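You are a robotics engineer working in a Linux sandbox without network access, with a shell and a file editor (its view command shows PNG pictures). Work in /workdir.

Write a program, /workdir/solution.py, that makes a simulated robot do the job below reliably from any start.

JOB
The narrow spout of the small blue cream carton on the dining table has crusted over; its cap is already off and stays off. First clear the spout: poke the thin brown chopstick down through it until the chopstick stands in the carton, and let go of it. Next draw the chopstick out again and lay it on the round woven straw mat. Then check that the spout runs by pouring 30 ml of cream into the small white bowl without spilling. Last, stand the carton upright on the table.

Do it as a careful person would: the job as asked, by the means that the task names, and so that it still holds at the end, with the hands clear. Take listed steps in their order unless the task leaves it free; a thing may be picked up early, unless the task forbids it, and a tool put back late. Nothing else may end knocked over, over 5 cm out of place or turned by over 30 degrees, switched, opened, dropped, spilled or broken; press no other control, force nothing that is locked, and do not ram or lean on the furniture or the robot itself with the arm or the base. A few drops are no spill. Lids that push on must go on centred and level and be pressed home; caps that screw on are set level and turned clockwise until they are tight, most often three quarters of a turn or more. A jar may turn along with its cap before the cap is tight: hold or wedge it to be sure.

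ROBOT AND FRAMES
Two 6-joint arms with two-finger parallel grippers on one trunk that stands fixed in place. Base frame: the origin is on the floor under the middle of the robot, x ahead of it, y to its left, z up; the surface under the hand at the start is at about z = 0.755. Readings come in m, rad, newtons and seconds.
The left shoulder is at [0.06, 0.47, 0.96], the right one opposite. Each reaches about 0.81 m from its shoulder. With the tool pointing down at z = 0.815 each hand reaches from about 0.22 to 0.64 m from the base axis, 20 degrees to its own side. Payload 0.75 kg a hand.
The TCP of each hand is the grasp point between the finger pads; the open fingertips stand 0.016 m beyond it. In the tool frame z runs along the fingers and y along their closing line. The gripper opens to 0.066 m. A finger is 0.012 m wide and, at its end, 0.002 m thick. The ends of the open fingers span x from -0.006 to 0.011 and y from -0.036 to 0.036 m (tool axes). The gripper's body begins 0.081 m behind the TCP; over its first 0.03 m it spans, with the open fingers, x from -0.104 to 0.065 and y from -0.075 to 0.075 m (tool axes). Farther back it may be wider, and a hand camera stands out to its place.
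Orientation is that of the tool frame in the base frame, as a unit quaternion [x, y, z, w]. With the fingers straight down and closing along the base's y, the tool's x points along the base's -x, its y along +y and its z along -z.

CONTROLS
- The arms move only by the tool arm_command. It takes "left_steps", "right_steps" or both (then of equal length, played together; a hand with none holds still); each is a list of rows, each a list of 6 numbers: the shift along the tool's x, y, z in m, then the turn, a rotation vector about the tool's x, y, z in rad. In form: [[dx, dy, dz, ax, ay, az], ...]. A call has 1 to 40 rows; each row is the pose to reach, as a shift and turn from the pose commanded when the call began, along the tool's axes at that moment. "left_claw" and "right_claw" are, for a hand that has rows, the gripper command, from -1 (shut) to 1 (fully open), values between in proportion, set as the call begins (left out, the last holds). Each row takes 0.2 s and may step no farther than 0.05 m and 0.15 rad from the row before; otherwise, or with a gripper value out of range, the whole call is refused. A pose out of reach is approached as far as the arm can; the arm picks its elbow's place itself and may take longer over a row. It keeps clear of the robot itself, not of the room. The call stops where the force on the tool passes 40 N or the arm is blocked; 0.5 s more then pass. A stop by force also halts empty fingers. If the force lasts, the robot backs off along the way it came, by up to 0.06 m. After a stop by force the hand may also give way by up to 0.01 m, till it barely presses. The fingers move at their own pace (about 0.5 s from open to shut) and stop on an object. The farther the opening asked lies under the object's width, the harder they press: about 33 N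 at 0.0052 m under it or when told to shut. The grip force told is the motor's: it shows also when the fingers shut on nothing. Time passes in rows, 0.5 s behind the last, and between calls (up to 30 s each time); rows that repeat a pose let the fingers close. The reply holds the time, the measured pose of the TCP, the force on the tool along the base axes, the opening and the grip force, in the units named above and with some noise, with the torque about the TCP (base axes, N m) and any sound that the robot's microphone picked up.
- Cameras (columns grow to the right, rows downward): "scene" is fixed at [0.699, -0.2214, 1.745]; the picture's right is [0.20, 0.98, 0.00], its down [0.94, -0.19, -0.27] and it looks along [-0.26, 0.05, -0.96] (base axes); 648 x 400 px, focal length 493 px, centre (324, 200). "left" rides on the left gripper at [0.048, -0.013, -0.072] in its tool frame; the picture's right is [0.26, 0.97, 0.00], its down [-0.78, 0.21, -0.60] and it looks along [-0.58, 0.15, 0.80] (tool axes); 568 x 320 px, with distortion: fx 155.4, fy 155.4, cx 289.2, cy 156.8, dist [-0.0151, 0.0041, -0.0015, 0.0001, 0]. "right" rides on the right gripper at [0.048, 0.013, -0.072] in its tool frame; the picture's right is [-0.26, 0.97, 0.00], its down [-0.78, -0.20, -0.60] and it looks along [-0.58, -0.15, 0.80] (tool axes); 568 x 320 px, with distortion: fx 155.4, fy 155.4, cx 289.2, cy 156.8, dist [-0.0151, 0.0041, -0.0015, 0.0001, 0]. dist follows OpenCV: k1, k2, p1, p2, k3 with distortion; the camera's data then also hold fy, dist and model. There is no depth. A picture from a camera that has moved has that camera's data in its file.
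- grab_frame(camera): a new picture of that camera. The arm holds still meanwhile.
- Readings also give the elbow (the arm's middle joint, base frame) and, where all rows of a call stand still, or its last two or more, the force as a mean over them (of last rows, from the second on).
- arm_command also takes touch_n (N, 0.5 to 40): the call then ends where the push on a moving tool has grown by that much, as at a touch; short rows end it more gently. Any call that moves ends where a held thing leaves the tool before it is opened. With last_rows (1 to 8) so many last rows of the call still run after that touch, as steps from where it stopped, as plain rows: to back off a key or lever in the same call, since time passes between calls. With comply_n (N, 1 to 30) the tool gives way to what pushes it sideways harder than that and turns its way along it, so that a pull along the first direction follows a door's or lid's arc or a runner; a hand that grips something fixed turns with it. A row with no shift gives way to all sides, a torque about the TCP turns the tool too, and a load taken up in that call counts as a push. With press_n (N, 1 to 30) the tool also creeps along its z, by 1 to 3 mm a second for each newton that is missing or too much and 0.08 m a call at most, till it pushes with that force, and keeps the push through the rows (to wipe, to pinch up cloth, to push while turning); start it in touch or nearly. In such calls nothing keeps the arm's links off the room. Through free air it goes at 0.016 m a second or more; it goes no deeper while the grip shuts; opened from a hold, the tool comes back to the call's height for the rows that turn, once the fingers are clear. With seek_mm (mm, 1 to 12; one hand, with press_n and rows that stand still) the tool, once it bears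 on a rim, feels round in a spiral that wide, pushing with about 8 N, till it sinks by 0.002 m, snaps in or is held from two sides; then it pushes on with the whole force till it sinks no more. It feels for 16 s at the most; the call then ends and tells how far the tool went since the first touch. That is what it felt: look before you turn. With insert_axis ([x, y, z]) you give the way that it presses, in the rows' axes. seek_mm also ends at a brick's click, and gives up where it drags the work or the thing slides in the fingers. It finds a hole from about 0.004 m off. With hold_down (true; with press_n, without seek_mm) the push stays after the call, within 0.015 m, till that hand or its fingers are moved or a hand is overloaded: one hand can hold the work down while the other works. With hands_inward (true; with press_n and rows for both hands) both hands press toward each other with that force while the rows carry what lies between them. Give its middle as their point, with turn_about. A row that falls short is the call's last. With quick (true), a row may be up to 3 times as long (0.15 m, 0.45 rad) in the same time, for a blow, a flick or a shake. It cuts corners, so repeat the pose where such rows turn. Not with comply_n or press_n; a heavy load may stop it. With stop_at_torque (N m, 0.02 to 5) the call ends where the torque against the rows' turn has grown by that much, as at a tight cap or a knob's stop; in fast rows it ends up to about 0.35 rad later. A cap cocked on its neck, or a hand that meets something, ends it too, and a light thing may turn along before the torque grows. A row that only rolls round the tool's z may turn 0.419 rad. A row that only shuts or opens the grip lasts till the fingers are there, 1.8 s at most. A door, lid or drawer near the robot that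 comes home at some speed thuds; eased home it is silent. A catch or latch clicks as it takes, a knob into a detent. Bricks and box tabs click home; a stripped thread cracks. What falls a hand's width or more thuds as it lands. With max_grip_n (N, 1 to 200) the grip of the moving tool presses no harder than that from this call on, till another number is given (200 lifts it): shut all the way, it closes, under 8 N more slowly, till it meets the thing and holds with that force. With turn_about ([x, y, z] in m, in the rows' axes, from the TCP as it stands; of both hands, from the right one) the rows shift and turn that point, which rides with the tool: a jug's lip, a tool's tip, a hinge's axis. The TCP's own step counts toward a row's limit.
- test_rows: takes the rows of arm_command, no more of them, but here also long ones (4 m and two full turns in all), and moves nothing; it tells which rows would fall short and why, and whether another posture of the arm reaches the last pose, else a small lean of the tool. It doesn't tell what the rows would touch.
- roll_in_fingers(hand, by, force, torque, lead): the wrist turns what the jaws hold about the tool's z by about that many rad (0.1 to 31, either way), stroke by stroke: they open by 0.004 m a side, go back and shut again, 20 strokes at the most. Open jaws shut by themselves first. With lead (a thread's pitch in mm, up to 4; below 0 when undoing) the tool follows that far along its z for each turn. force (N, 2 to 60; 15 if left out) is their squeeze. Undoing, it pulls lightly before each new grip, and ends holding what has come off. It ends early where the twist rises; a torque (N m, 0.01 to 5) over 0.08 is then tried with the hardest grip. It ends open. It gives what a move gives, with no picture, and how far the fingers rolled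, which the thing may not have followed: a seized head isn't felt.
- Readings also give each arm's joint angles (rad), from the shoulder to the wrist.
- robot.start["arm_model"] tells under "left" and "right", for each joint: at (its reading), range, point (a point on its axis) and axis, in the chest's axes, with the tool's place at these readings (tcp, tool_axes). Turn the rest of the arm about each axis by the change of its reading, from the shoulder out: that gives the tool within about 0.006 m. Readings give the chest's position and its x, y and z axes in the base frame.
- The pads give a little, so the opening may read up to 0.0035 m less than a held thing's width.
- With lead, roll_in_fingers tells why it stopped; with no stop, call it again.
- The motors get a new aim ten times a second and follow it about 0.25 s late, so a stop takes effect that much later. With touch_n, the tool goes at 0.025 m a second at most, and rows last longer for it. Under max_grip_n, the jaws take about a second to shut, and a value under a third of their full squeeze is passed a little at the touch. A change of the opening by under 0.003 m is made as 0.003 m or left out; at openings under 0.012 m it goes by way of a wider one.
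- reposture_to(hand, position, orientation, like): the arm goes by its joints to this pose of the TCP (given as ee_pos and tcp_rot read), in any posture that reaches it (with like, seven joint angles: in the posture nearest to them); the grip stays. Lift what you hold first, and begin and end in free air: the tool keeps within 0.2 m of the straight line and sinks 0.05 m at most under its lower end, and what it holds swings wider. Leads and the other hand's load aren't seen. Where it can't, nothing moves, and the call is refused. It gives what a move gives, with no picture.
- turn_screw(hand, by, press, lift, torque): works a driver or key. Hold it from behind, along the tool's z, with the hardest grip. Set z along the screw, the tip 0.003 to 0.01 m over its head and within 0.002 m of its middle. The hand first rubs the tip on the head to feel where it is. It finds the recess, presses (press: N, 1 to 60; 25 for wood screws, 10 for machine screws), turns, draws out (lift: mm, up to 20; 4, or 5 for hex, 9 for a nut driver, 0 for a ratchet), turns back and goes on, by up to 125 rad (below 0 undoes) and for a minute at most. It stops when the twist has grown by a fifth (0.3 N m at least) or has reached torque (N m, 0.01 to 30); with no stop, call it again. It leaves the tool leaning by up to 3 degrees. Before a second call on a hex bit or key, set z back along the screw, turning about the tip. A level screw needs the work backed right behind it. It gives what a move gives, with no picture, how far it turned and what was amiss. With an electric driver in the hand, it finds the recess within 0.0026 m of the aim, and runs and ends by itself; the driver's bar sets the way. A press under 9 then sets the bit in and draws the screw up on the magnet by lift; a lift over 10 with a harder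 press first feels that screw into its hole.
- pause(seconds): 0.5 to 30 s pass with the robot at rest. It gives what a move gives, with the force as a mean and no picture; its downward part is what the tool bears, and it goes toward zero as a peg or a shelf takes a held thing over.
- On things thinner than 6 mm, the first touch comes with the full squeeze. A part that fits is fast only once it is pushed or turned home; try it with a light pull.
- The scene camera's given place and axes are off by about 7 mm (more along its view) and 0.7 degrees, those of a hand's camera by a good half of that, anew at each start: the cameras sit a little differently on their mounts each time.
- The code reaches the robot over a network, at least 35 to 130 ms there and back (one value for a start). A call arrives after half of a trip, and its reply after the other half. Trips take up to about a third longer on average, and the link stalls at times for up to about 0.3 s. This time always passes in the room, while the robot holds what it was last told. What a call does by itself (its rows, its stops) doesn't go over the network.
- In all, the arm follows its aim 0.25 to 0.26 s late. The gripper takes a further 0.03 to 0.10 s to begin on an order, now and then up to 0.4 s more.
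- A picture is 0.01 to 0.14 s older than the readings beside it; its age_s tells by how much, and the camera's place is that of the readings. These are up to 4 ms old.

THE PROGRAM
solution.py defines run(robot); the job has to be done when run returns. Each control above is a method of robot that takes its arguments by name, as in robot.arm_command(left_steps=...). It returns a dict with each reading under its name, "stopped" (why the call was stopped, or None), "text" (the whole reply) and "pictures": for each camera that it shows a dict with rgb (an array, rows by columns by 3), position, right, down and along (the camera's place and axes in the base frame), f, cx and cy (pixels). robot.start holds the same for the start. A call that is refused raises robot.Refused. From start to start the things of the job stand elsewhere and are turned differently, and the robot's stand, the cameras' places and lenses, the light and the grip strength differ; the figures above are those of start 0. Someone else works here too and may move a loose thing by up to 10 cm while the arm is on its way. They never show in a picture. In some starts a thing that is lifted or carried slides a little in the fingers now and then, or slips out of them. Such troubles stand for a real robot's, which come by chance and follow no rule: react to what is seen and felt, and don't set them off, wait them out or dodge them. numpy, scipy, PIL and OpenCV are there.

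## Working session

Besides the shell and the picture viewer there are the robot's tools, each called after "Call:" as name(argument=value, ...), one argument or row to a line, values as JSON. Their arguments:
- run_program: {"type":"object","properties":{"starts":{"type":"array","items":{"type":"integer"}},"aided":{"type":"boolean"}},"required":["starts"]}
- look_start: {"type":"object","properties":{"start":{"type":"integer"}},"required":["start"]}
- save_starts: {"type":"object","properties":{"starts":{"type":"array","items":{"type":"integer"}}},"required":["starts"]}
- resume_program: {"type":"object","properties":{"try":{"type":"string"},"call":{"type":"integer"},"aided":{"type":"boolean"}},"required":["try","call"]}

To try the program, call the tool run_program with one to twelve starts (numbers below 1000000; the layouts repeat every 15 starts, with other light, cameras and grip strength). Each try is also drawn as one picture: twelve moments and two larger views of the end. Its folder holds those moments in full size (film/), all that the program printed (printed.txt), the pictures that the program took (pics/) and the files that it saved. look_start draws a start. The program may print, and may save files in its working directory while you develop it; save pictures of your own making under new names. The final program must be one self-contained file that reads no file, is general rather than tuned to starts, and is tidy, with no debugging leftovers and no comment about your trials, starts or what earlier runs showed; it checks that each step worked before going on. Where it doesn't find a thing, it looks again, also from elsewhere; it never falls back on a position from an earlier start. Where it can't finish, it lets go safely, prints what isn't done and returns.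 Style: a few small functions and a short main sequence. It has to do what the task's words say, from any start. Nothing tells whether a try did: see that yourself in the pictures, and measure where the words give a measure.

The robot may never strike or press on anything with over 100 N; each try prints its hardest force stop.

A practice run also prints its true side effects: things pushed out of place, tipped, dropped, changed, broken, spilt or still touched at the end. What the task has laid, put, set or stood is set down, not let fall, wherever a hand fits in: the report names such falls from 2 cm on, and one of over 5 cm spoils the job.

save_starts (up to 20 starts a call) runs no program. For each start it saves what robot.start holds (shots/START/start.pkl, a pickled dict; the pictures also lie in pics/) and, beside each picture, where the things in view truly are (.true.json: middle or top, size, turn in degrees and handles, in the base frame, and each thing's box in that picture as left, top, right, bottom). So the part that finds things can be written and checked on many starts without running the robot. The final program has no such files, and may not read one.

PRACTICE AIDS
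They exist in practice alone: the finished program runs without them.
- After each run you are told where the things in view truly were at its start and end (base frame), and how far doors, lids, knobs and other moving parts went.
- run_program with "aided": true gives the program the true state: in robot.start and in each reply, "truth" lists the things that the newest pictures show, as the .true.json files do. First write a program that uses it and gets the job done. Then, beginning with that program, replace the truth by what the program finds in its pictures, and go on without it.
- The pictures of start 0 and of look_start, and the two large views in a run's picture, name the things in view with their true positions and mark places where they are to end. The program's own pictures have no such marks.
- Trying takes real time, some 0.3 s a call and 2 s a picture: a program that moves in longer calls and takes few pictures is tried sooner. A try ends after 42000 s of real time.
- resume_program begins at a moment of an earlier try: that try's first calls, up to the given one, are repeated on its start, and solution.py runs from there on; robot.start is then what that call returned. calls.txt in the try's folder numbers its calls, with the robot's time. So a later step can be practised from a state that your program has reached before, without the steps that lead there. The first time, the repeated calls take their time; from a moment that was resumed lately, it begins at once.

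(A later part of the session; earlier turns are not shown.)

```bash
cd /workdir; cat src/a_base.py src/b_vision.py
```

```text
"""Clear the carton's spout with the chopstick, lay that on the mat, pour 30 ml, stand the carton up.

The right hand does the work and the left one lends its camera. Things are found by matching their
known outlines to the edges in the pictures; the same match over a first round of pictures tells how
far the joints and cameras are off. Lengths are in m, angles in rad, poses are 4 x 4 matrices.
"""
from collections import namedtuple
from contextlib import suppress
from itertools import combinations, product

import cv2
import numpy as np
from numpy import pi, radians
from numpy.linalg import inv, norm
from scipy.ndimage import gaussian_filter1d, map_coordinates
from scipy.spatial.distance import cdist
from scipy.spatial.transform import Rotation

X, Y, Z = np.eye(3)
TABLE = 0.755
CARTON_FLOOR, SPOUT, BOWL_RIM, MAT_TOP = 0.004, 0.133, 0.042, 0.004      # heights over the table
MAT_RADIUS, STICK_RADIUS, STICK_HALF = 0.14, 0.003, 0.11
LEAST_WIDTH = {'stick': 0.0012, 'carton': 0.045}                        # of the fingers that hold it
WANTED_ML = 30


class Failure(Exception):
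    """A step of the job cannot be finished."""


# ---------------------------------------------------------------------------------------- geometry

def move(shift):
    pose = np.tile(np.eye(4), np.shape(shift)[:-1] + (1, 1))
    pose[..., :3, 3] = shift
    return pose


def twist(step):
    """The pose given by a shift and a rotation vector."""
    pose = move(step[..., :3])
    pose[..., :3, :3] = Rotation.from_rotvec(step[..., 3:]).as_matrix()
    return pose


def turn(axis, angle):
    return twist(np.multiply.outer(angle, np.r_[0.0, 0, 0, axis]))


def gap(start, end):
    """The shift and rotation vector that lead from one pose to another, in the first one's axes."""
    step = inv(start) @ end
    return np.concatenate([step[..., :3, 3], Rotation.from_matrix(step[..., :3, :3]).as_rotvec()], -1)


def aim(heading, pitch, roll=0.0):
    """Fingers toward a heading and pitched down; at roll 0 the hand's camera is underneath."""
    return turn(Z, heading) @ turn(Y, pi / 2 + pitch) @ turn(Z, roll)


def bearing(vector):
    return np.arctan2(vector[1], vector[0])


def swing(start, end):
    """The shortest rotation that takes one direction to another."""
    return twist(np.r_[0, 0, 0, Rotation.align_vectors(end, start)[0].as_rotvec()])


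def through(path, stride, angle):
    """Poses along straight lines through a path, at most a stride and an angle apart."""
    poses = []
    for start, end in zip(path, path[1:]):
        step = gap(start, end)
        count = int(max(norm(step[:3]) / stride, norm(step[3:]) / angle)) + 1
        poses.extend(start @ twist(np.outer(np.arange(1, count + 1) / count, step)))
    return np.array(poses)


def grid(*axes):
    return np.stack(np.meshgrid(*axes, indexing='ij'), -1).reshape(-1, len(axes))


def every(first, second):
    """Each of the first poses followed by each of the second."""
    return (first[:, None] @ second).reshape(-1, 4, 4)


def carried(pose, balls):
    """Balls (rows of x, y, z, radius) that ride on a pose."""
    centres = balls[:, :3] @ pose[..., :3, :3].swapaxes(-1, -2) + pose[..., None, :3, 3]
    return np.concatenate([centres, np.broadcast_to(balls[:, 3:], centres.shape[:-1] + (1,))], -1)


# -------------------------------------------------------------------------------------------- arms

LOWEST = np.array([-3.054, -1.815, 0.2, -3.054, -1.833, -3.054])
HIGHEST = np.array([3.054, 1.222, 3.107, 3.054, 2.199, 3.054])
FRICTION = np.array([0.004, 0.034, 0.013, 0.002, 0.005, 0.004])         # each joint's dead band
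JUMP = np.array([0.8, 0.6, 0.6, 1.3, 1.1, 1.6])                         # its longest way in one call
UPPER_ARM, FOREARM, HAND = np.array([0.0595, 0, 0.3]), 0.3, 0.2
FULL_OPENING = 0.066
UPPER_BALLS = grid([0], [0], np.linspace(0, 0.3, 7), [0.06])
FORE_BALLS = grid([0], [0], np.linspace(0, FOREARM, 9), [0.042])
HAND_BALLS = np.vstack([
    grid([-0.017, 0.017], [-0.058, -0.03, 0, 0.03, 0.058], [-0.094], [0.021]),
    grid([0], [0], [-0.125, -0.16], [0.037]), grid([0.05], [-0.013, 0.013], [-0.08], [0.018]),
    [[-0.05, 0, -0.11, 0.022], [-0.085, 0, -0.108, 0.032]]])
FINGER_BALLS = np.array([                                               # y counts outward from the pad
    [0.001, 0.001, 0.012, 0.007], [0.002, 0.002, 0.005, 0.008], [0.002, 0.003, -0.002, 0.010],
    [0.003, 0.005, -0.011, 0.013], [0.003, 0.009, -0.023, 0.017], [0.003, 0.016, -0.038, 0.023],
    [0.003, 0.016, -0.052, 0.024], [0.003, 0.012, -0.068, 0.022]])


class Arm:
    """One arm. error holds its joints' offsets, its base's shift and its camera's shift and turn."""

    def __init__(self, robot, side, reading):
        left = side == 'left'
        self.robot, self.side, self.reading = robot, side, reading
        self.signs = np.array([-1, 1, 1, -1, 1, -1]) if left else np.ones(6)
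        self.shoulder = np.add(reading['chest position'], [0.06, 0.47 if left else -0.47, 0])
        self.error = np.zeros(15)
        self.ordered, self.sense = self.q, np.ones(6)

    @property
    def q(self):
        return np.delete(self.reading[self.side + '_joint angles'], 2) * self.signs

    @property
    def flip(self):
        return np.sign(self.q[4] + self.error[4])

    @property
    def opening(self):
        return self.reading[self.side + '_gripper_width']

    def links(self, q, corrected=True):
        """Poses of the upper arm, the forearm and the tool."""
        q = (q + corrected * self.error[:6]).T
        upper = move(self.shoulder + corrected * self.error[6:9]) @ turn(Z, q[0]) @ turn(Y, q[1])
        fore = upper @ move(UPPER_ARM) @ turn(Y, q[2])
        wrist = fore @ move(FOREARM * Z) @ turn(Z, q[3]) @ turn(Y, q[4]) @ turn(Z, q[5])
        return upper, fore, wrist @ move(HAND * Z)

    def tool(self):
        return self.links(self.q)[2]

    def joints(self, poses, flip):
        """Joint angles for tool poses, with the wrist bent one way (flip = 1) or the other (-1)."""
        wrist = poses[:, :3, 3] - HAND * poses[:, :3, 2] - self.shoulder - self.error[6:9]
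        upper, slant = norm(UPPER_ARM), np.arctan2(UPPER_ARM[0], UPPER_ARM[2])
        bend = np.arccos(np.clip((norm(wrist, axis=1) ** 2 - upper ** 2 - FOREARM ** 2)
                                 / (2 * upper * FOREARM), -1, 1))
        lean = (np.arctan2(norm(wrist[:, :2], axis=1), wrist[:, 2]) - slant
                - np.arctan2(FOREARM * np.sin(bend), upper + FOREARM * np.cos(bend)))
        rest = turn(Y, -lean - bend - slant) @ turn(Z, -bearing(wrist.T)) @ poses
        return np.c_[bearing(wrist.T), lean, bend + slant,
                     np.arctan2(flip * rest[:, 1, 2], flip * rest[:, 0, 2]),
                     flip * np.arccos(np.clip(rest[:, 2, 2], -1, 1)),
                     np.arctan2(flip * rest[:, 2, 1], -flip * rest[:, 2, 0])] - self.error[:6]

    def slack(self, q):
        """How far a run of postures stays from joint limits, a straight elbow and a straight wrist."""
        true = q + self.error[:6]
        if np.abs(np.diff(q, axis=0)).max(initial=0) > 1.2:
            return -1
        return min((q - LOWEST).min(), (HIGHEST - q).min(),
                   true[:, 2].min() - 0.35, np.abs(q[:, 4]).min() - 0.12)

    def balls(self, q, opening):
        """Balls that cover the arm without its fingers, and balls that cover the fingers."""
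        upper, fore, tool = self.links(q)
        finger = FINGER_BALLS + [0, opening / 2, 0, 0]
        body = [carried(upper, UPPER_BALLS), carried(fore, FORE_BALLS), carried(tool, HAND_BALLS)]
        return np.concatenate(body, -2), carried(tool, np.vstack([finger, finger * [1, -1, 1, 1]]))

    def note(self, reading, ordered):
        self.reading.update(reading)
        self.ordered = self.q if reading['stopped'] else ordered
        if reading['stopped']:
            raise Failure(f"the {self.side} arm was stopped: {reading['stopped']}")

    def jump(self, q):
        """Go to a posture by the joints."""
        pose, self.sense = self.links(q, corrected=False)[2], np.where(q < self.q, -1, 1)
        self.note(self.robot.reposture_to(
            hand=self.side, position=pose[:3, 3].tolist(), like=np.insert(q * self.signs, 2, 0).tolist(),
            orientation=Rotation.from_matrix(pose[:3, :3]).as_quat().tolist()), q)

    def play(self, postures, **options):
        """Order a run of postures, one for each row."""
        for first in range(0, len(postures), 40):
            part = np.array(postures[first:first + 40])
            rows = gap(self.links(self.ordered, corrected=False)[2], self.links(part, corrected=False)[2])
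            self.note(self.robot.arm_command(**{self.side + '_steps': rows.tolist()}, **options), part[-1])

    def follow(self, *path, pace=1.0):
        """Move the tool in straight lines, leading each joint by its dead band."""
        wanted = self.joints(through([self.tool(), *path], 0.018 * pace, 0.08 * pace), self.flip)
        if self.slack(np.vstack([self.q, wanted])) < -0.1:
            raise Failure(f'the {self.side} arm cannot follow its path')
        last, lead, postures = self.q, self.ordered - self.q, []
        for q in wanted:
            sense = np.where(np.abs(q - last) > 0.002 * pace, np.sign(q - last), self.sense)
            lead = lead + (sense - self.sense) * FRICTION / 2
            postures.append(q + lead)
            last, self.sense = q, sense
        self.play(postures)

    def reach(self, *path, pace=1.0):
        """Follow a path and correct what the soft joints leave undone at its end."""
        self.follow(*path, pace=pace)
        for _ in range(2):
            miss = gap(self.tool(), path[-1])
            if norm(miss[:3]) > 0.0013 or norm(miss[3:]) > 0.007:
                self.follow(path[-1])

    def roll(self, goal):
        """Turn the last joint alone, gently."""
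        angle = goal - self.q[5]
        sense, count = np.sign(angle), int(abs(angle) / 0.025) + 1
        angle += (sense - self.sense[5]) * FRICTION[5] / 2
        self.sense[5] = sense
        self.play(self.ordered + np.outer(np.arange(1, count + 1) * angle / count, np.eye(6)[5]))

    def grip(self, opening, newtons=200):
        claw = {self.side + '_claw': 2 * opening / FULL_OPENING - 1}
        self.play([self.ordered] * 2, max_grip_n=newtons, **claw)

# ------------------------------------------------------------------------------------------ vision

# outline: points, their tangents and the normals of the two faces that meet there; colour: the mix of
# red, green and blue in which the thing stands out by about contrast; radius: that of a dark
# rod, whose contrast is taken as a log ratio so that it holds in shadows too.
Shape = namedtuple('Shape', 'outline colour contrast radius balls')


def ring(radius, height, count, first=(0, 1), second=(0, -1)):
    """A level circle between two faces whose normals are given as (outward, upward)."""
    angles = np.arange(count) * 2 * pi / count
    out = np.c_[np.cos(angles), np.sin(angles), np.zeros(count)]
    faces = [outward * out + upward * Z for outward, upward in (first, second)]
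    return np.stack([radius * out + height * Z, np.cross(Z, out), *faces], 1)


def box(half):
    """The edges of a box that stands on the origin."""
    return np.array([(half * (Z + a + b + along * np.cross(a, b)), np.cross(a, b), a, b)
                     for a, b in combinations([X, -X, Y, -Y, Z, -Z], 2) if a @ b == 0
                     for along in np.linspace(-0.75, 0.75, 6)])


SHAPES = {
    'mat': Shape(ring(MAT_RADIUS, 0.003, 48), (-0.3, 1, -0.5), 25, 0, np.zeros((0, 4))),
    'bowl': Shape(ring(0.0452, BOWL_RIM, 32, second=(1, -0.3)), (-0.3, 0.5, 0.5), 50, 0,
                  np.c_[ring(0.034, 0.029, 14)[:, 0], np.full(14, 0.014)]),
    'carton': Shape(np.vstack([box(np.array([0.0278, 0.0278, 0.0612])),
                               ring(0.0161, 0.125, 16, (-1, -0.4), (0, 1))]), (-1, 0, 1), 45, 0,
                    np.vstack([grid([-0.015, 0.015], [-0.015, 0.015], np.linspace(0.012, 0.111, 6), [0.019]),
                               [0, 0, 0.122, 0.017]])),
    'cap': Shape(np.vstack([ring(0.0138, 0.010, 12, second=(1, 0)), ring(0.0138, 0, 12, first=(1, 0))]),
                 (-1, 0, 1), 60, 0, np.array([[0, 0, 0.002, 0.016]])),
    'stick': Shape(np.array([(along * Z, Z, X, -X) for along in np.linspace(-0.105, 0.105, 22)]),
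                   (1, 0, -0.3), 0.28, STICK_RADIUS, grid([0], [0], np.linspace(-0.105, 0.105, 22), [0.006])),
}
CAMERA_SPREAD = np.r_[[0.007] * 3, [0.01] * 3]
ARM_SPREAD = np.r_[[0.035] * 6, [0.003] * 3, CAMERA_SPREAD]


class View:
    """A new picture, freed of distortion, with the postures that the arms have in it."""

    def __init__(self, cell, camera):
        picture = cell.robot.grab_frame(camera=camera)['pictures'][camera]
        self.cell, self.camera = cell, camera
        self.postures = {side: (arm.q, arm.opening) for side, arm in cell.arms.items()}
        self.mount = move(picture['position'])
        self.mount[:3, :3] = Rotation.from_matrix(np.c_[picture['right'], picture['down'], picture['along']]).as_matrix()
        if camera in cell.arms:
            self.mount = inv(cell.arms[camera].links(cell.arms[camera].q, corrected=False)[2]) @ self.mount
        self.lens = np.array([[picture['f'], 0, picture['cx'] - 0.5],
                              [0, picture.get('fy', picture['f']), picture['cy'] - 0.5], [0, 0, 1]])
        rgb = np.asarray(picture['rgb'], np.float32)
        maps = cv2.initUndistortRectifyMap(self.lens, np.array(picture.get('dist', np.zeros(5)), float), None,
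                                           self.lens, rgb.shape[1::-1], cv2.CV_32FC1)
        self.rgb = cv2.remap(cv2.GaussianBlur(rgb, (0, 0), 0.6), *maps, cv2.INTER_CUBIC,
                             borderMode=cv2.BORDER_REPLICATE)

    def eye(self):
        """The camera's pose, by what is now known of its errors."""
        pose = self.mount @ twist(self.cell.errors[self.camera][-6:])
        if self.camera == 'scene':
            return pose
        return self.cell.arms[self.camera].links(self.postures[self.camera][0])[2] @ pose

    def tinted(self, name, colour=None):
        """The picture in a thing's colour mix; NaN where an arm or the carton is in the way."""
        balls = [part for side, arm in self.cell.arms.items() for part in arm.balls(*self.postures[side])]
        if name != 'carton' and 'carton' in self.cell.poses:
            balls.append(carried(self.cell.poses['carton'], SHAPES['carton'].balls))
        balls = carried(inv(self.eye()), np.vstack(balls))
        tangent = norm(balls[:, :3], axis=1) ** 2 - balls[:, 3] ** 2
        height, width = self.rgb.shape[:2]
        rays = grid(np.arange(0.5, width, 2), np.arange(0.5, height, 2), [1]) @ inv(self.lens).T
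        limits = balls[tangent > 1e-3, :3] / np.sqrt(tangent[tangent > 1e-3, None])
        hidden = ((np.float32(limits) @ np.float32(rays.T)).max(0) > norm(rays, axis=1)).reshape((width + 1) // 2, -1).T
        image = self.rgb @ np.float32(colour or SHAPES[name].colour)
        image[hidden.repeat(2, 0).repeat(2, 1)[:height, :width]] = np.nan
        return np.log(np.maximum(image, 0) + 10) if SHAPES[name].radius else image

    def project(self, points, eye):
        """Pixels (column, row) of points of the base frame."""
        seen = (points - eye[:3, 3]) @ eye[:3, :3] @ self.lens.T
        return np.moveaxis(seen[..., :2] / np.maximum(seen[..., 2:], 1e-3), -1, 0)

    def trace(self, shape, poses):
        """Pixels of a shape's outline at each pose, their outward normals (NaN where they are not on
        the silhouette) and the pixels that a metre spans there."""
        points, tangents, first, second = np.float32(shape.outline.transpose(1, 2, 0))
        local = np.float32(inv(self.eye()) @ poses)[:, :3]
        matrix = np.float32(self.lens) @ local
        seen, along = matrix[..., :3] @ points + matrix[..., 3:], matrix[..., :3] @ tangents
        depth = np.where(seen[:, 2] > 0.02, seen[:, 2], np.nan)
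        pixels = seen[:, :2].swapaxes(0, 1) / depth
        right, down = along[:, :2].swapaxes(0, 1) - pixels * along[:, 2]
        side = 1
        if not shape.radius:
            viewer = -np.einsum('nij,ni->nj', local[..., :3], local[..., 3])
            facing = [viewer @ face > (face * points).sum(0) for face in (first, second)]
            side = np.where(facing[0] == facing[1], np.nan, 2 * facing[0] - 1)
        return pixels, np.array([-down, right]) * side / (np.hypot(right, down) + 1e-9), self.lens[0, 0] / depth


def sample(image, pixels):
    return map_coordinates(image, np.nan_to_num(pixels[::-1], nan=-9), order=1, cval=np.nan)


def contrast(image, shape, pixels, normals, scale, span):
    """How much the picture looks like the shape's outline at these pixels, 1 being a clear edge."""
    def at(offset):
        return sample(image, pixels + normals * offset) / shape.contrast

    if not shape.radius:
        return at(-span) - at(span)
    half = shape.radius * scale
    core = np.maximum(half - span, 0)
    left, right = at(-half - span) - at(-core), at(half + span) - at(core)
    return np.minimum((left + right) / 2, 2 * np.minimum(left, right))


def votes(view, name, poses, blur):
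    """For each pose and outline point: up to 0.6 for an edge within blur, -0.4 for none, NaN if hidden."""
    image, result = view.tinted(name), []
    for first in range(0, len(poses), 20000):
        pixels, normals, scale = view.trace(SHAPES[name], poses[first:first + 20000])
        span = np.maximum(blur * scale, 1.8)
        result.append(np.clip(contrast(image, SHAPES[name], pixels, normals, scale, span), 0, 1) - 0.4)
    return np.concatenate(result)


def search(views, name, poses, blur):
    """The pose that gets the most votes. The worse half drops out after each view."""
    total = np.zeros(len(poses))
    for view in views:
        total += np.nansum(votes(view, name, poses, blur), 1)
        if len(poses) > 5000:
            keep = total >= np.median(total)
            poses, total = poses[keep], total[keep]
    return poses[total.argmax()]


def support(views, name, pose):
    """How plainly a thing shows at a pose: 1 at best, under 0 if it is not there."""
    cast = np.concatenate([votes(view, name, pose[None], 0.0015)[0] for view in views])
    return np.nansum(cast) / 0.6 / (np.isfinite(cast).sum() + 6)


def slide(views, pose):
    """The chopstick's pose, shifted along its axis until it ends where it is seen to end."""
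    shifts = np.arange(-0.044, 0.045, 0.002)
    poses = pose @ move(np.outer(shifts, Z))
    total = sum(np.nansum(votes(view, 'stick', poses, 0.0015), 1) for view in views)
    return poses[2 + (np.convolve(total, np.ones(5), 'valid') - 100 * np.abs(shifts[2:-2])).argmax()]


def edges(view, image, name, pose, window):
    """Outline points that have an edge within a window: the points, the edges' pixels, their weighted normals."""
    shape, steps = SHAPES[name], np.linspace(-1, 1, 41)
    pixels, normals, scale = (part[..., 0, :, None] for part in view.trace(shape, pose[None]))
    reach = np.maximum(window * scale, 3)
    tried = pixels + normals * reach * steps
    found = contrast(image, shape, tried, normals, scale, np.maximum(reach / 12, 1.3))
    best = gaussian_filter1d(np.nan_to_num(found), 1.5).argmax(1).clip(2, 38)
    rows = np.arange(len(best))
    good = (found[rows, best] > 0.25) & (np.abs(best - 20) < 18) & np.isfinite(
        found[rows, best - 2] + found[rows, best + 2] + found[:, 20])
    return shape.outline[good, 0], tried[:, rows, best][:, good], (normals * 6 / reach)[:, good, 0]


def fit(cell, views, spreads, windows):
    """Correct the named things' poses and cameras' errors, each by about its spread, until the outlines
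    meet the edges in the views. The edges are sought anew within each of the windows."""
    names = [name for name in spreads if name in SHAPES]
    before, images = dict(cell.poses), [[view.tinted(name) for name in names] for view in views]
    spread = np.concatenate(list(spreads.values()))
    cuts = np.cumsum([len(part) for part in spreads.values()])

    def adopt(state):
        for name, part in zip(spreads, np.split(state * spread, cuts)):
            if name in names:
                cell.poses[name] = before[name] @ twist(part)
            else:
                cell.errors[name][:] = part

    def misses(state):
        adopt(state)
        result = []
        for view, found in zip(views, matches):
            eye = view.eye()
            for name, (points, pixels, normals) in zip(names, found):
                points = points @ cell.poses[name][:3, :3].T + cell.poses[name][:3, 3]
                result.append(((view.project(points, eye) - pixels) * normals).sum(0))
        return np.concatenate(result)

    state = np.concatenate([np.zeros(6) if name in names else cell.errors[name] / spreads[name]
                            for name in spreads])
    for window in windows:
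        matches = [[edges(view, image, name, cell.poses[name], window) for name, image in zip(names, tints)]
                   for view, tints in zip(views, images)]
        miss, step, unit = misses(state), np.zeros(len(state)), np.eye(len(state))
        slopes = np.array([(misses(state + 1e-3 * nudge) - miss) / 1e-3 if free else 0 * miss
                           for nudge, free in zip(unit, spread)])
        for tolerance in (4, 2, 1, 1):
            weighted = slopes / (1 + ((miss + step @ slopes) / tolerance) ** 2)
            step = -np.linalg.solve(weighted @ slopes.T + unit, weighted @ miss + state)
        state += step
        adopt(state)
```

```bash
cd /workdir; cat src/c_cell.py
```

```text
# ------------------------------------------------------------------------------- the robot's picture

# Postures high over the table; those to look from are as unlike each other as may be.
PARK = np.array([-0.5, -0.5, 2.25, 0.9, 1.3, -1.65])
RAISED = np.array([0, -0.3, 1.5, 0, 0, 0])
LOOKOUTS = {
    'left': np.array([
        [-1.1, 0.2, 1.7, 0.4, 0.3, -1.1], [-1.0, 0.3, 1.4, 0.5, 1.1, 2.2], [-1.2, 0.6, 1.0, -2.6, -1.2, 2.2],
        [-0.2, 0.8, 0.7, -0.9, 1.5, -1.7], [-0.4, 0.5, 1.5, 2.0, -0.9, -0.8], [-0.8, 0.8, 0.6, 2.8, -1.1, -2.6]]),
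    'right': np.array([
        [0.6, -0.3, 2.4, 0.8, 0.3, 1.4], [1.2, -0.3, 2.3, -0.9, 0.6, -2.3], [1.2, 0.2, 1.7, -0.8, 1.4, -1.6],
        [1.0, 0.8, 0.7, 2.4, -1.5, -1.8], [1.1, 0.6, 1.1, 2.5, -1.6, 2.8], [0.2, 0.8, 0.7, 0.7, 1.8, 2.3],
        [-0.2, -0.6, 2.6, -2.2, -0.6, 1.8], [0.1, 0.6, 1.2, -2.2, -1.6, 0.7], [-0.1, 0.5, 1.2, 0.7, 1.8, -2.6],
        [-0.2, 0.5, 1.4, 1.0, 1.5, -1.0]])}
# How freely a fit may shift and turn a thing, along its own axes.
ON_TABLE = np.array([0.02, 0.02, 0, 0, 0, 0.2])
LYING = np.array([0.005, 0.0005, 0, 0, 0.05, 0])
LEANING = np.array([0.005, 0.005, 0, 0.05, 0.05, 0])
IN_FINGERS = np.array([0.004, 0.002, 0.004, 0.02, 0.06, 0.02])
SEEN, PLAIN = 0.15, 0.35                                                # supports: found, beyond doubt
PLATE_FRONT, PLATE_TOP = 0.17, 0.82                                     # the plate that bears the arms

# path: tool poses that have to be clear; later: poses after them that only have to be in reach.
Plan = namedtuple('Plan', 'cost path later q', defaults=((), None))


def table_places(name):
    """Poses that cover every way in which a thing can rest on the table."""
    if name == 'stick':
        lines = move(grid(np.arange(-0.56, 0.56, 0.004), [0], np.arange(-0.56, 0.56, 0.04)))
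        level = move([0.52, -0.1, TABLE + STICK_RADIUS]) @ turn(Z, np.arange(0, pi, 0.035)) @ turn(X, pi / 2)
        poses = every(level, lines)
        return poses[(np.abs(poses[:, 0, 3] - 0.52) < 0.28) & (np.abs(poses[:, 1, 3] + 0.1) < 0.46)]
    places = move(grid(np.arange(0.26, 0.84, 0.006), np.arange(-0.56, 0.38, 0.006), [TABLE]))
    return every(places, turn(Z, np.arange(0, pi / 2, pi / 12) if name == 'carton' else [0]))


def spout_places(carton):
    """Poses that cover every way in which the chopstick can stand in the carton."""
    play, lean = [-0.005, 0, 0.005], np.arange(-0.24, 0.25, 0.02)
    return carton @ twist(grid(play, play, [SPOUT], lean, lean, [0])) @ move((CARTON_FLOOR + STICK_HALF - SPOUT) * Z)


class Cell:
    """The arms, the cameras, where the things are and what the right hand holds."""

    def __init__(self, robot):
        self.robot, self.reading = robot, dict(robot.start)
        self.arms = {side: Arm(robot, side, self.reading) for side in ('left', 'right')}
        self.left, self.right = self.arms.values()
        self.errors = {'scene': np.zeros(6), 'left': self.left.error, 'right': self.right.error}
        self.poses = {}
        self.load = self.hold = self.origin = None      # the held thing, its pose in the tool, where it was
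        self.way_out = None                             # a tool pose that frees the right hand

    def feel(self):
        """Bring the held thing's pose up to date, or notice that the fingers have lost it."""
        if self.load and self.right.opening < LEAST_WIDTH[self.load]:
            name, self.load = self.load, None
            raise Failure(f'the {name} slipped out of the fingers')
        if self.load:
            self.poses[self.load] = self.right.tool() @ self.hold

    def look(self, *cameras, wait=0.5):
        """New pictures, once the soft joints have come to rest."""
        self.reading.update(self.robot.pause(seconds=wait))
        self.feel()
        return [View(self, camera) for camera in cameras]

    def survey(self):
        """Look from many sides, find the things and learn the errors of joints and cameras."""
        self.park(self.right)
        views = []
        for side, arm in self.arms.items():
            for q in LOOKOUTS[side]:
                self.travel(arm, q)
                views += self.look(side)
            views += self.look('scene')
            self.park(arm)
            views += self.look(side)
        self.calibrate(self.look('scene') + views)

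    def calibrate(self, views):
        cameras = {'scene': CAMERA_SPREAD, 'left': ARM_SPREAD, 'right': ARM_SPREAD}
        sights = [view for view in views if view.camera == 'scene']
        for names, blur, windows in ((('carton', 'mat', 'bowl'), 0.006, (0.04, 0.03, 0.02, 0.012, 0.008)),
                                     (('carton', 'mat', 'bowl', 'cap'), 0.005, (0.012, 0.006, 0.004, 0.003))):
            for name in names:
                self.poses[name] = search(sights, name, table_places(name), blur)
            fit(self, views, {**cameras, **dict.fromkeys(names, ON_TABLE)}, windows)
            sights = views
        guess = search(views, 'stick', table_places('stick'), 0.003)
        self.poses['stick'] = self.settle_loose('stick', views, guess)[1]

    def settle(self, name, views, guess, spread, ends=False):
        """Fit a thing from a guess on, a chopstick's ends too if asked; gives its support and its pose."""
        self.poses[name] = guess
        fit(self, views, {name: spread}, (0.008, 0.005, 0.003))
        pose = self.poses.pop(name)
        pose = slide(views, pose) if ends else pose
        return support(views, name, pose), pose

    def settle_loose(self, name, views, guess):
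        """The same for a thing at rest: on the table, on the mat or on the carton's floor."""
        if name != 'stick':
            return self.settle(name, views, guess, ON_TABLE)
        if guess[2, 2] > 0.7:
            sunk = guess @ move((TABLE + CARTON_FLOOR + STICK_HALF * guess[2, 2] - guess[2, 3]) * Z)
            return self.settle(name, views, sunk, LEANING)
        height = TABLE + STICK_RADIUS + MAT_TOP * (self.from_mat(guess[:3, 3]) < MAT_RADIUS)
        level = move([*guess[:2, 3], height]) @ turn(Z, bearing(guess[:3, 2]) + pi / 2) @ turn(X, pi / 2)
        return self.settle(name, views, level, LYING, ends=True)

    def from_mat(self, point):
        return norm(point[:2] - self.poses['mat'][:2, 3])

    def locate(self, name, views, within=0.13):
        """Find a loose thing where it was last seen or within a distance of that. False if it does not show."""
        last = self.poses[name]
        seen, pose = self.settle_loose(name, views, last)
        if seen < PLAIN:
            for places in [table_places(name)] + ([spout_places(self.poses['carton'])] if name == 'stick' else []):
                near = places[norm(places[:, :2, 3] - last[:2, 3], axis=1) < within]
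                if len(near):
                    rival = self.settle_loose(name, views, search(views, name, near, 0.003 if name == 'stick' else 0.005))
                    if rival[0] > max(seen, PLAIN - 0.1):
                        seen, pose = rival
        self.poses[name] = pose if seen > SEEN else last
        return seen > SEEN

    def find(self, name, *cameras):
        """Locate a thing in new pictures; if it does not show, seek it ever wider from further lookouts."""
        arm = self.left if self.load else self.right
        views = self.look(*cameras)
        for count, q in enumerate(LOOKOUTS[arm.side]):
            if self.locate(name, views, 0.13 if count < 3 else np.inf):
                return
            with suppress(Failure):
                self.travel(arm, q)
            views += self.look(arm.side, 'scene')
        raise Failure(f'the {name} is not to be seen')

    def confirm(self, name, views):
        """Make sure that a thing has not been moved since it was last seen; gives how far off it shows."""
        before = self.poses[name]
        self.locate(name, views)
        shift = self.poses[name][:3, 3] - before[:3, 3]
        if norm(shift) > 0.009:
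            raise Failure(f'the {name} has been moved')
        return shift

    def track(self, views, ends=False):
        """Find the held thing between the fingers, where it may have slid or turned."""
        name, tool = self.load, self.right.tool()
        guess, spread = tool @ self.hold, IN_FINGERS
        if name == 'stick':
            pivots = twist(grid([0], [-0.003, 0, 0.003], [0.006, 0.01, 0.014], [0], np.arange(-1, 1, 0.01), [0]))
            guess, spread = search(views, name, tool @ pivots @ move(-0.01 * Z) @ self.hold, 0.003), LEANING
        seen, pose = self.settle(name, views, guess, spread, ends)
        if seen > SEEN:
            self.hold = inv(tool) @ pose
        self.feel()
        return seen > SEEN

    def clearance(self, arm, q, touch=()):
        """The least distance, over a run of postures, between an arm with its load and anything else.
        The fingers and the load may meet what is named in touch."""
        other = self.left if arm is self.right else self.right
        body, tips = arm.balls(q, arm.opening)
        body, tips = body[:, len(UPPER_BALLS):].reshape(-1, 4), tips.reshape(-1, 4)
        things = {name: carried(pose, SHAPES[name].balls) for name, pose in self.poses.items() if name != 'mat'}
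        things['arm'] = np.vstack(other.balls(other.q, other.opening)) + [0, 0, 0, 0.03]
        if self.load and arm is self.right:
            del things[self.load]
            load = carried(arm.links(q)[2] @ self.hold, SHAPES[self.load].balls)
            tips = np.vstack([tips, load.reshape(-1, 4)])
        both, least = np.vstack([body, tips]), []
        for name, balls in things.items():
            own = body if name in touch else both
            least.append((cdist(own[:, :3], balls[:, :3]) - own[:, 3:] - balls[:, 3]).min())
        own = body if 'table' in touch else both
        plate = np.maximum(both[:, 0] - PLATE_FRONT, both[:, 2] - PLATE_TOP) - both[:, 3]
        return min(*least, plate.min(), (own[:, 2] - own[:, 3]).min() - TABLE + 0.005)

    def choose(self, arm, plans, touch=(), flips=(1, -1)):
        """The cheapest plan that leaves the arm room, with the posture in which it begins."""
        self.feel()
        best, chosen = -np.inf, None
        for plan in sorted(plans, key=lambda plan: plan.cost):
            if 1 - plan.cost <= best:
                break
            path = through([plan.path[0], *plan.path], 0.03, 0.15)
            poses = np.vstack([path, through([path[-1], *plan.later], 0.05, 0.15)]) if len(plan.later) else path
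            for flip in flips:
                q = arm.joints(poses, flip)
                cost = plan.cost + 0.015 * np.abs(q[0] - arm.q).sum()
                ease = min(arm.slack(q) / 0.15, 1)
                if ease > 0.15 and ease - cost > best:
                    ease = min(ease, self.clearance(arm, q[:len(path)], touch) / 0.015)
                    if ease > 0 and ease - cost > best:
                        best, chosen = ease - cost, plan._replace(q=q[0])
        if chosen is None:
            raise Failure(f'the {arm.side} arm has no room for its next move')
        return chosen

    def travel(self, arm, goal):
        """Go to a posture by the joints, straight or else by way of raised or drawn back postures."""
        def room(route):
            steps = [np.linspace(a, b, int(np.abs(b - a).max() / 0.08) + 2) for a, b in zip(route, route[1:])]
            return self.clearance(arm, np.vstack(steps))

        self.feel()
        start = arm.q
        enough = min(0.04, room([start, start]) - 0.003, room([goal, goal]) - 0.003)
        routes = [[start, goal]]
        for shares, (home, joints) in product(((0.3, 0.3), (0.6, 0.6), (0.3, 1), (1, 0.3), (1, 1)), (
                (RAISED, [0, 1, 1, 0, 0, 0]), (PARK, [0, 1, 1, 0, 0, 0]), (PARK, [1, 1, 1, 0, 0, 0]))):
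            routes.append([start, *(q + share * (home * arm.signs - q) * joints
                                    for q, share in zip((start, goal), shares)), goal])
        for route in sorted(routes, key=lambda route: -min(room(route), enough)):
            if room(route) < min(enough, 0.005) or np.abs(arm.q - start).max() > 0.2:
                break
            with suppress(self.robot.Refused):
                for a, b in zip(route, route[1:]):
                    for q in np.linspace(a, b, int((np.abs(b - a) / JUMP).max()) + 2)[1:-1]:
                        q[4] = np.copysign(max(abs(q[4]), 0.25), q[4])  # a straight wrist is refused
                        with suppress(self.robot.Refused):
                            arm.jump(q)
                    arm.jump(b)
                return
        raise Failure(f'the {arm.side} arm finds no free way')

    def park(self, arm):
        if np.abs(arm.q - PARK * arm.signs).max() > 0.15:
            self.travel(arm, PARK * arm.signs)
```

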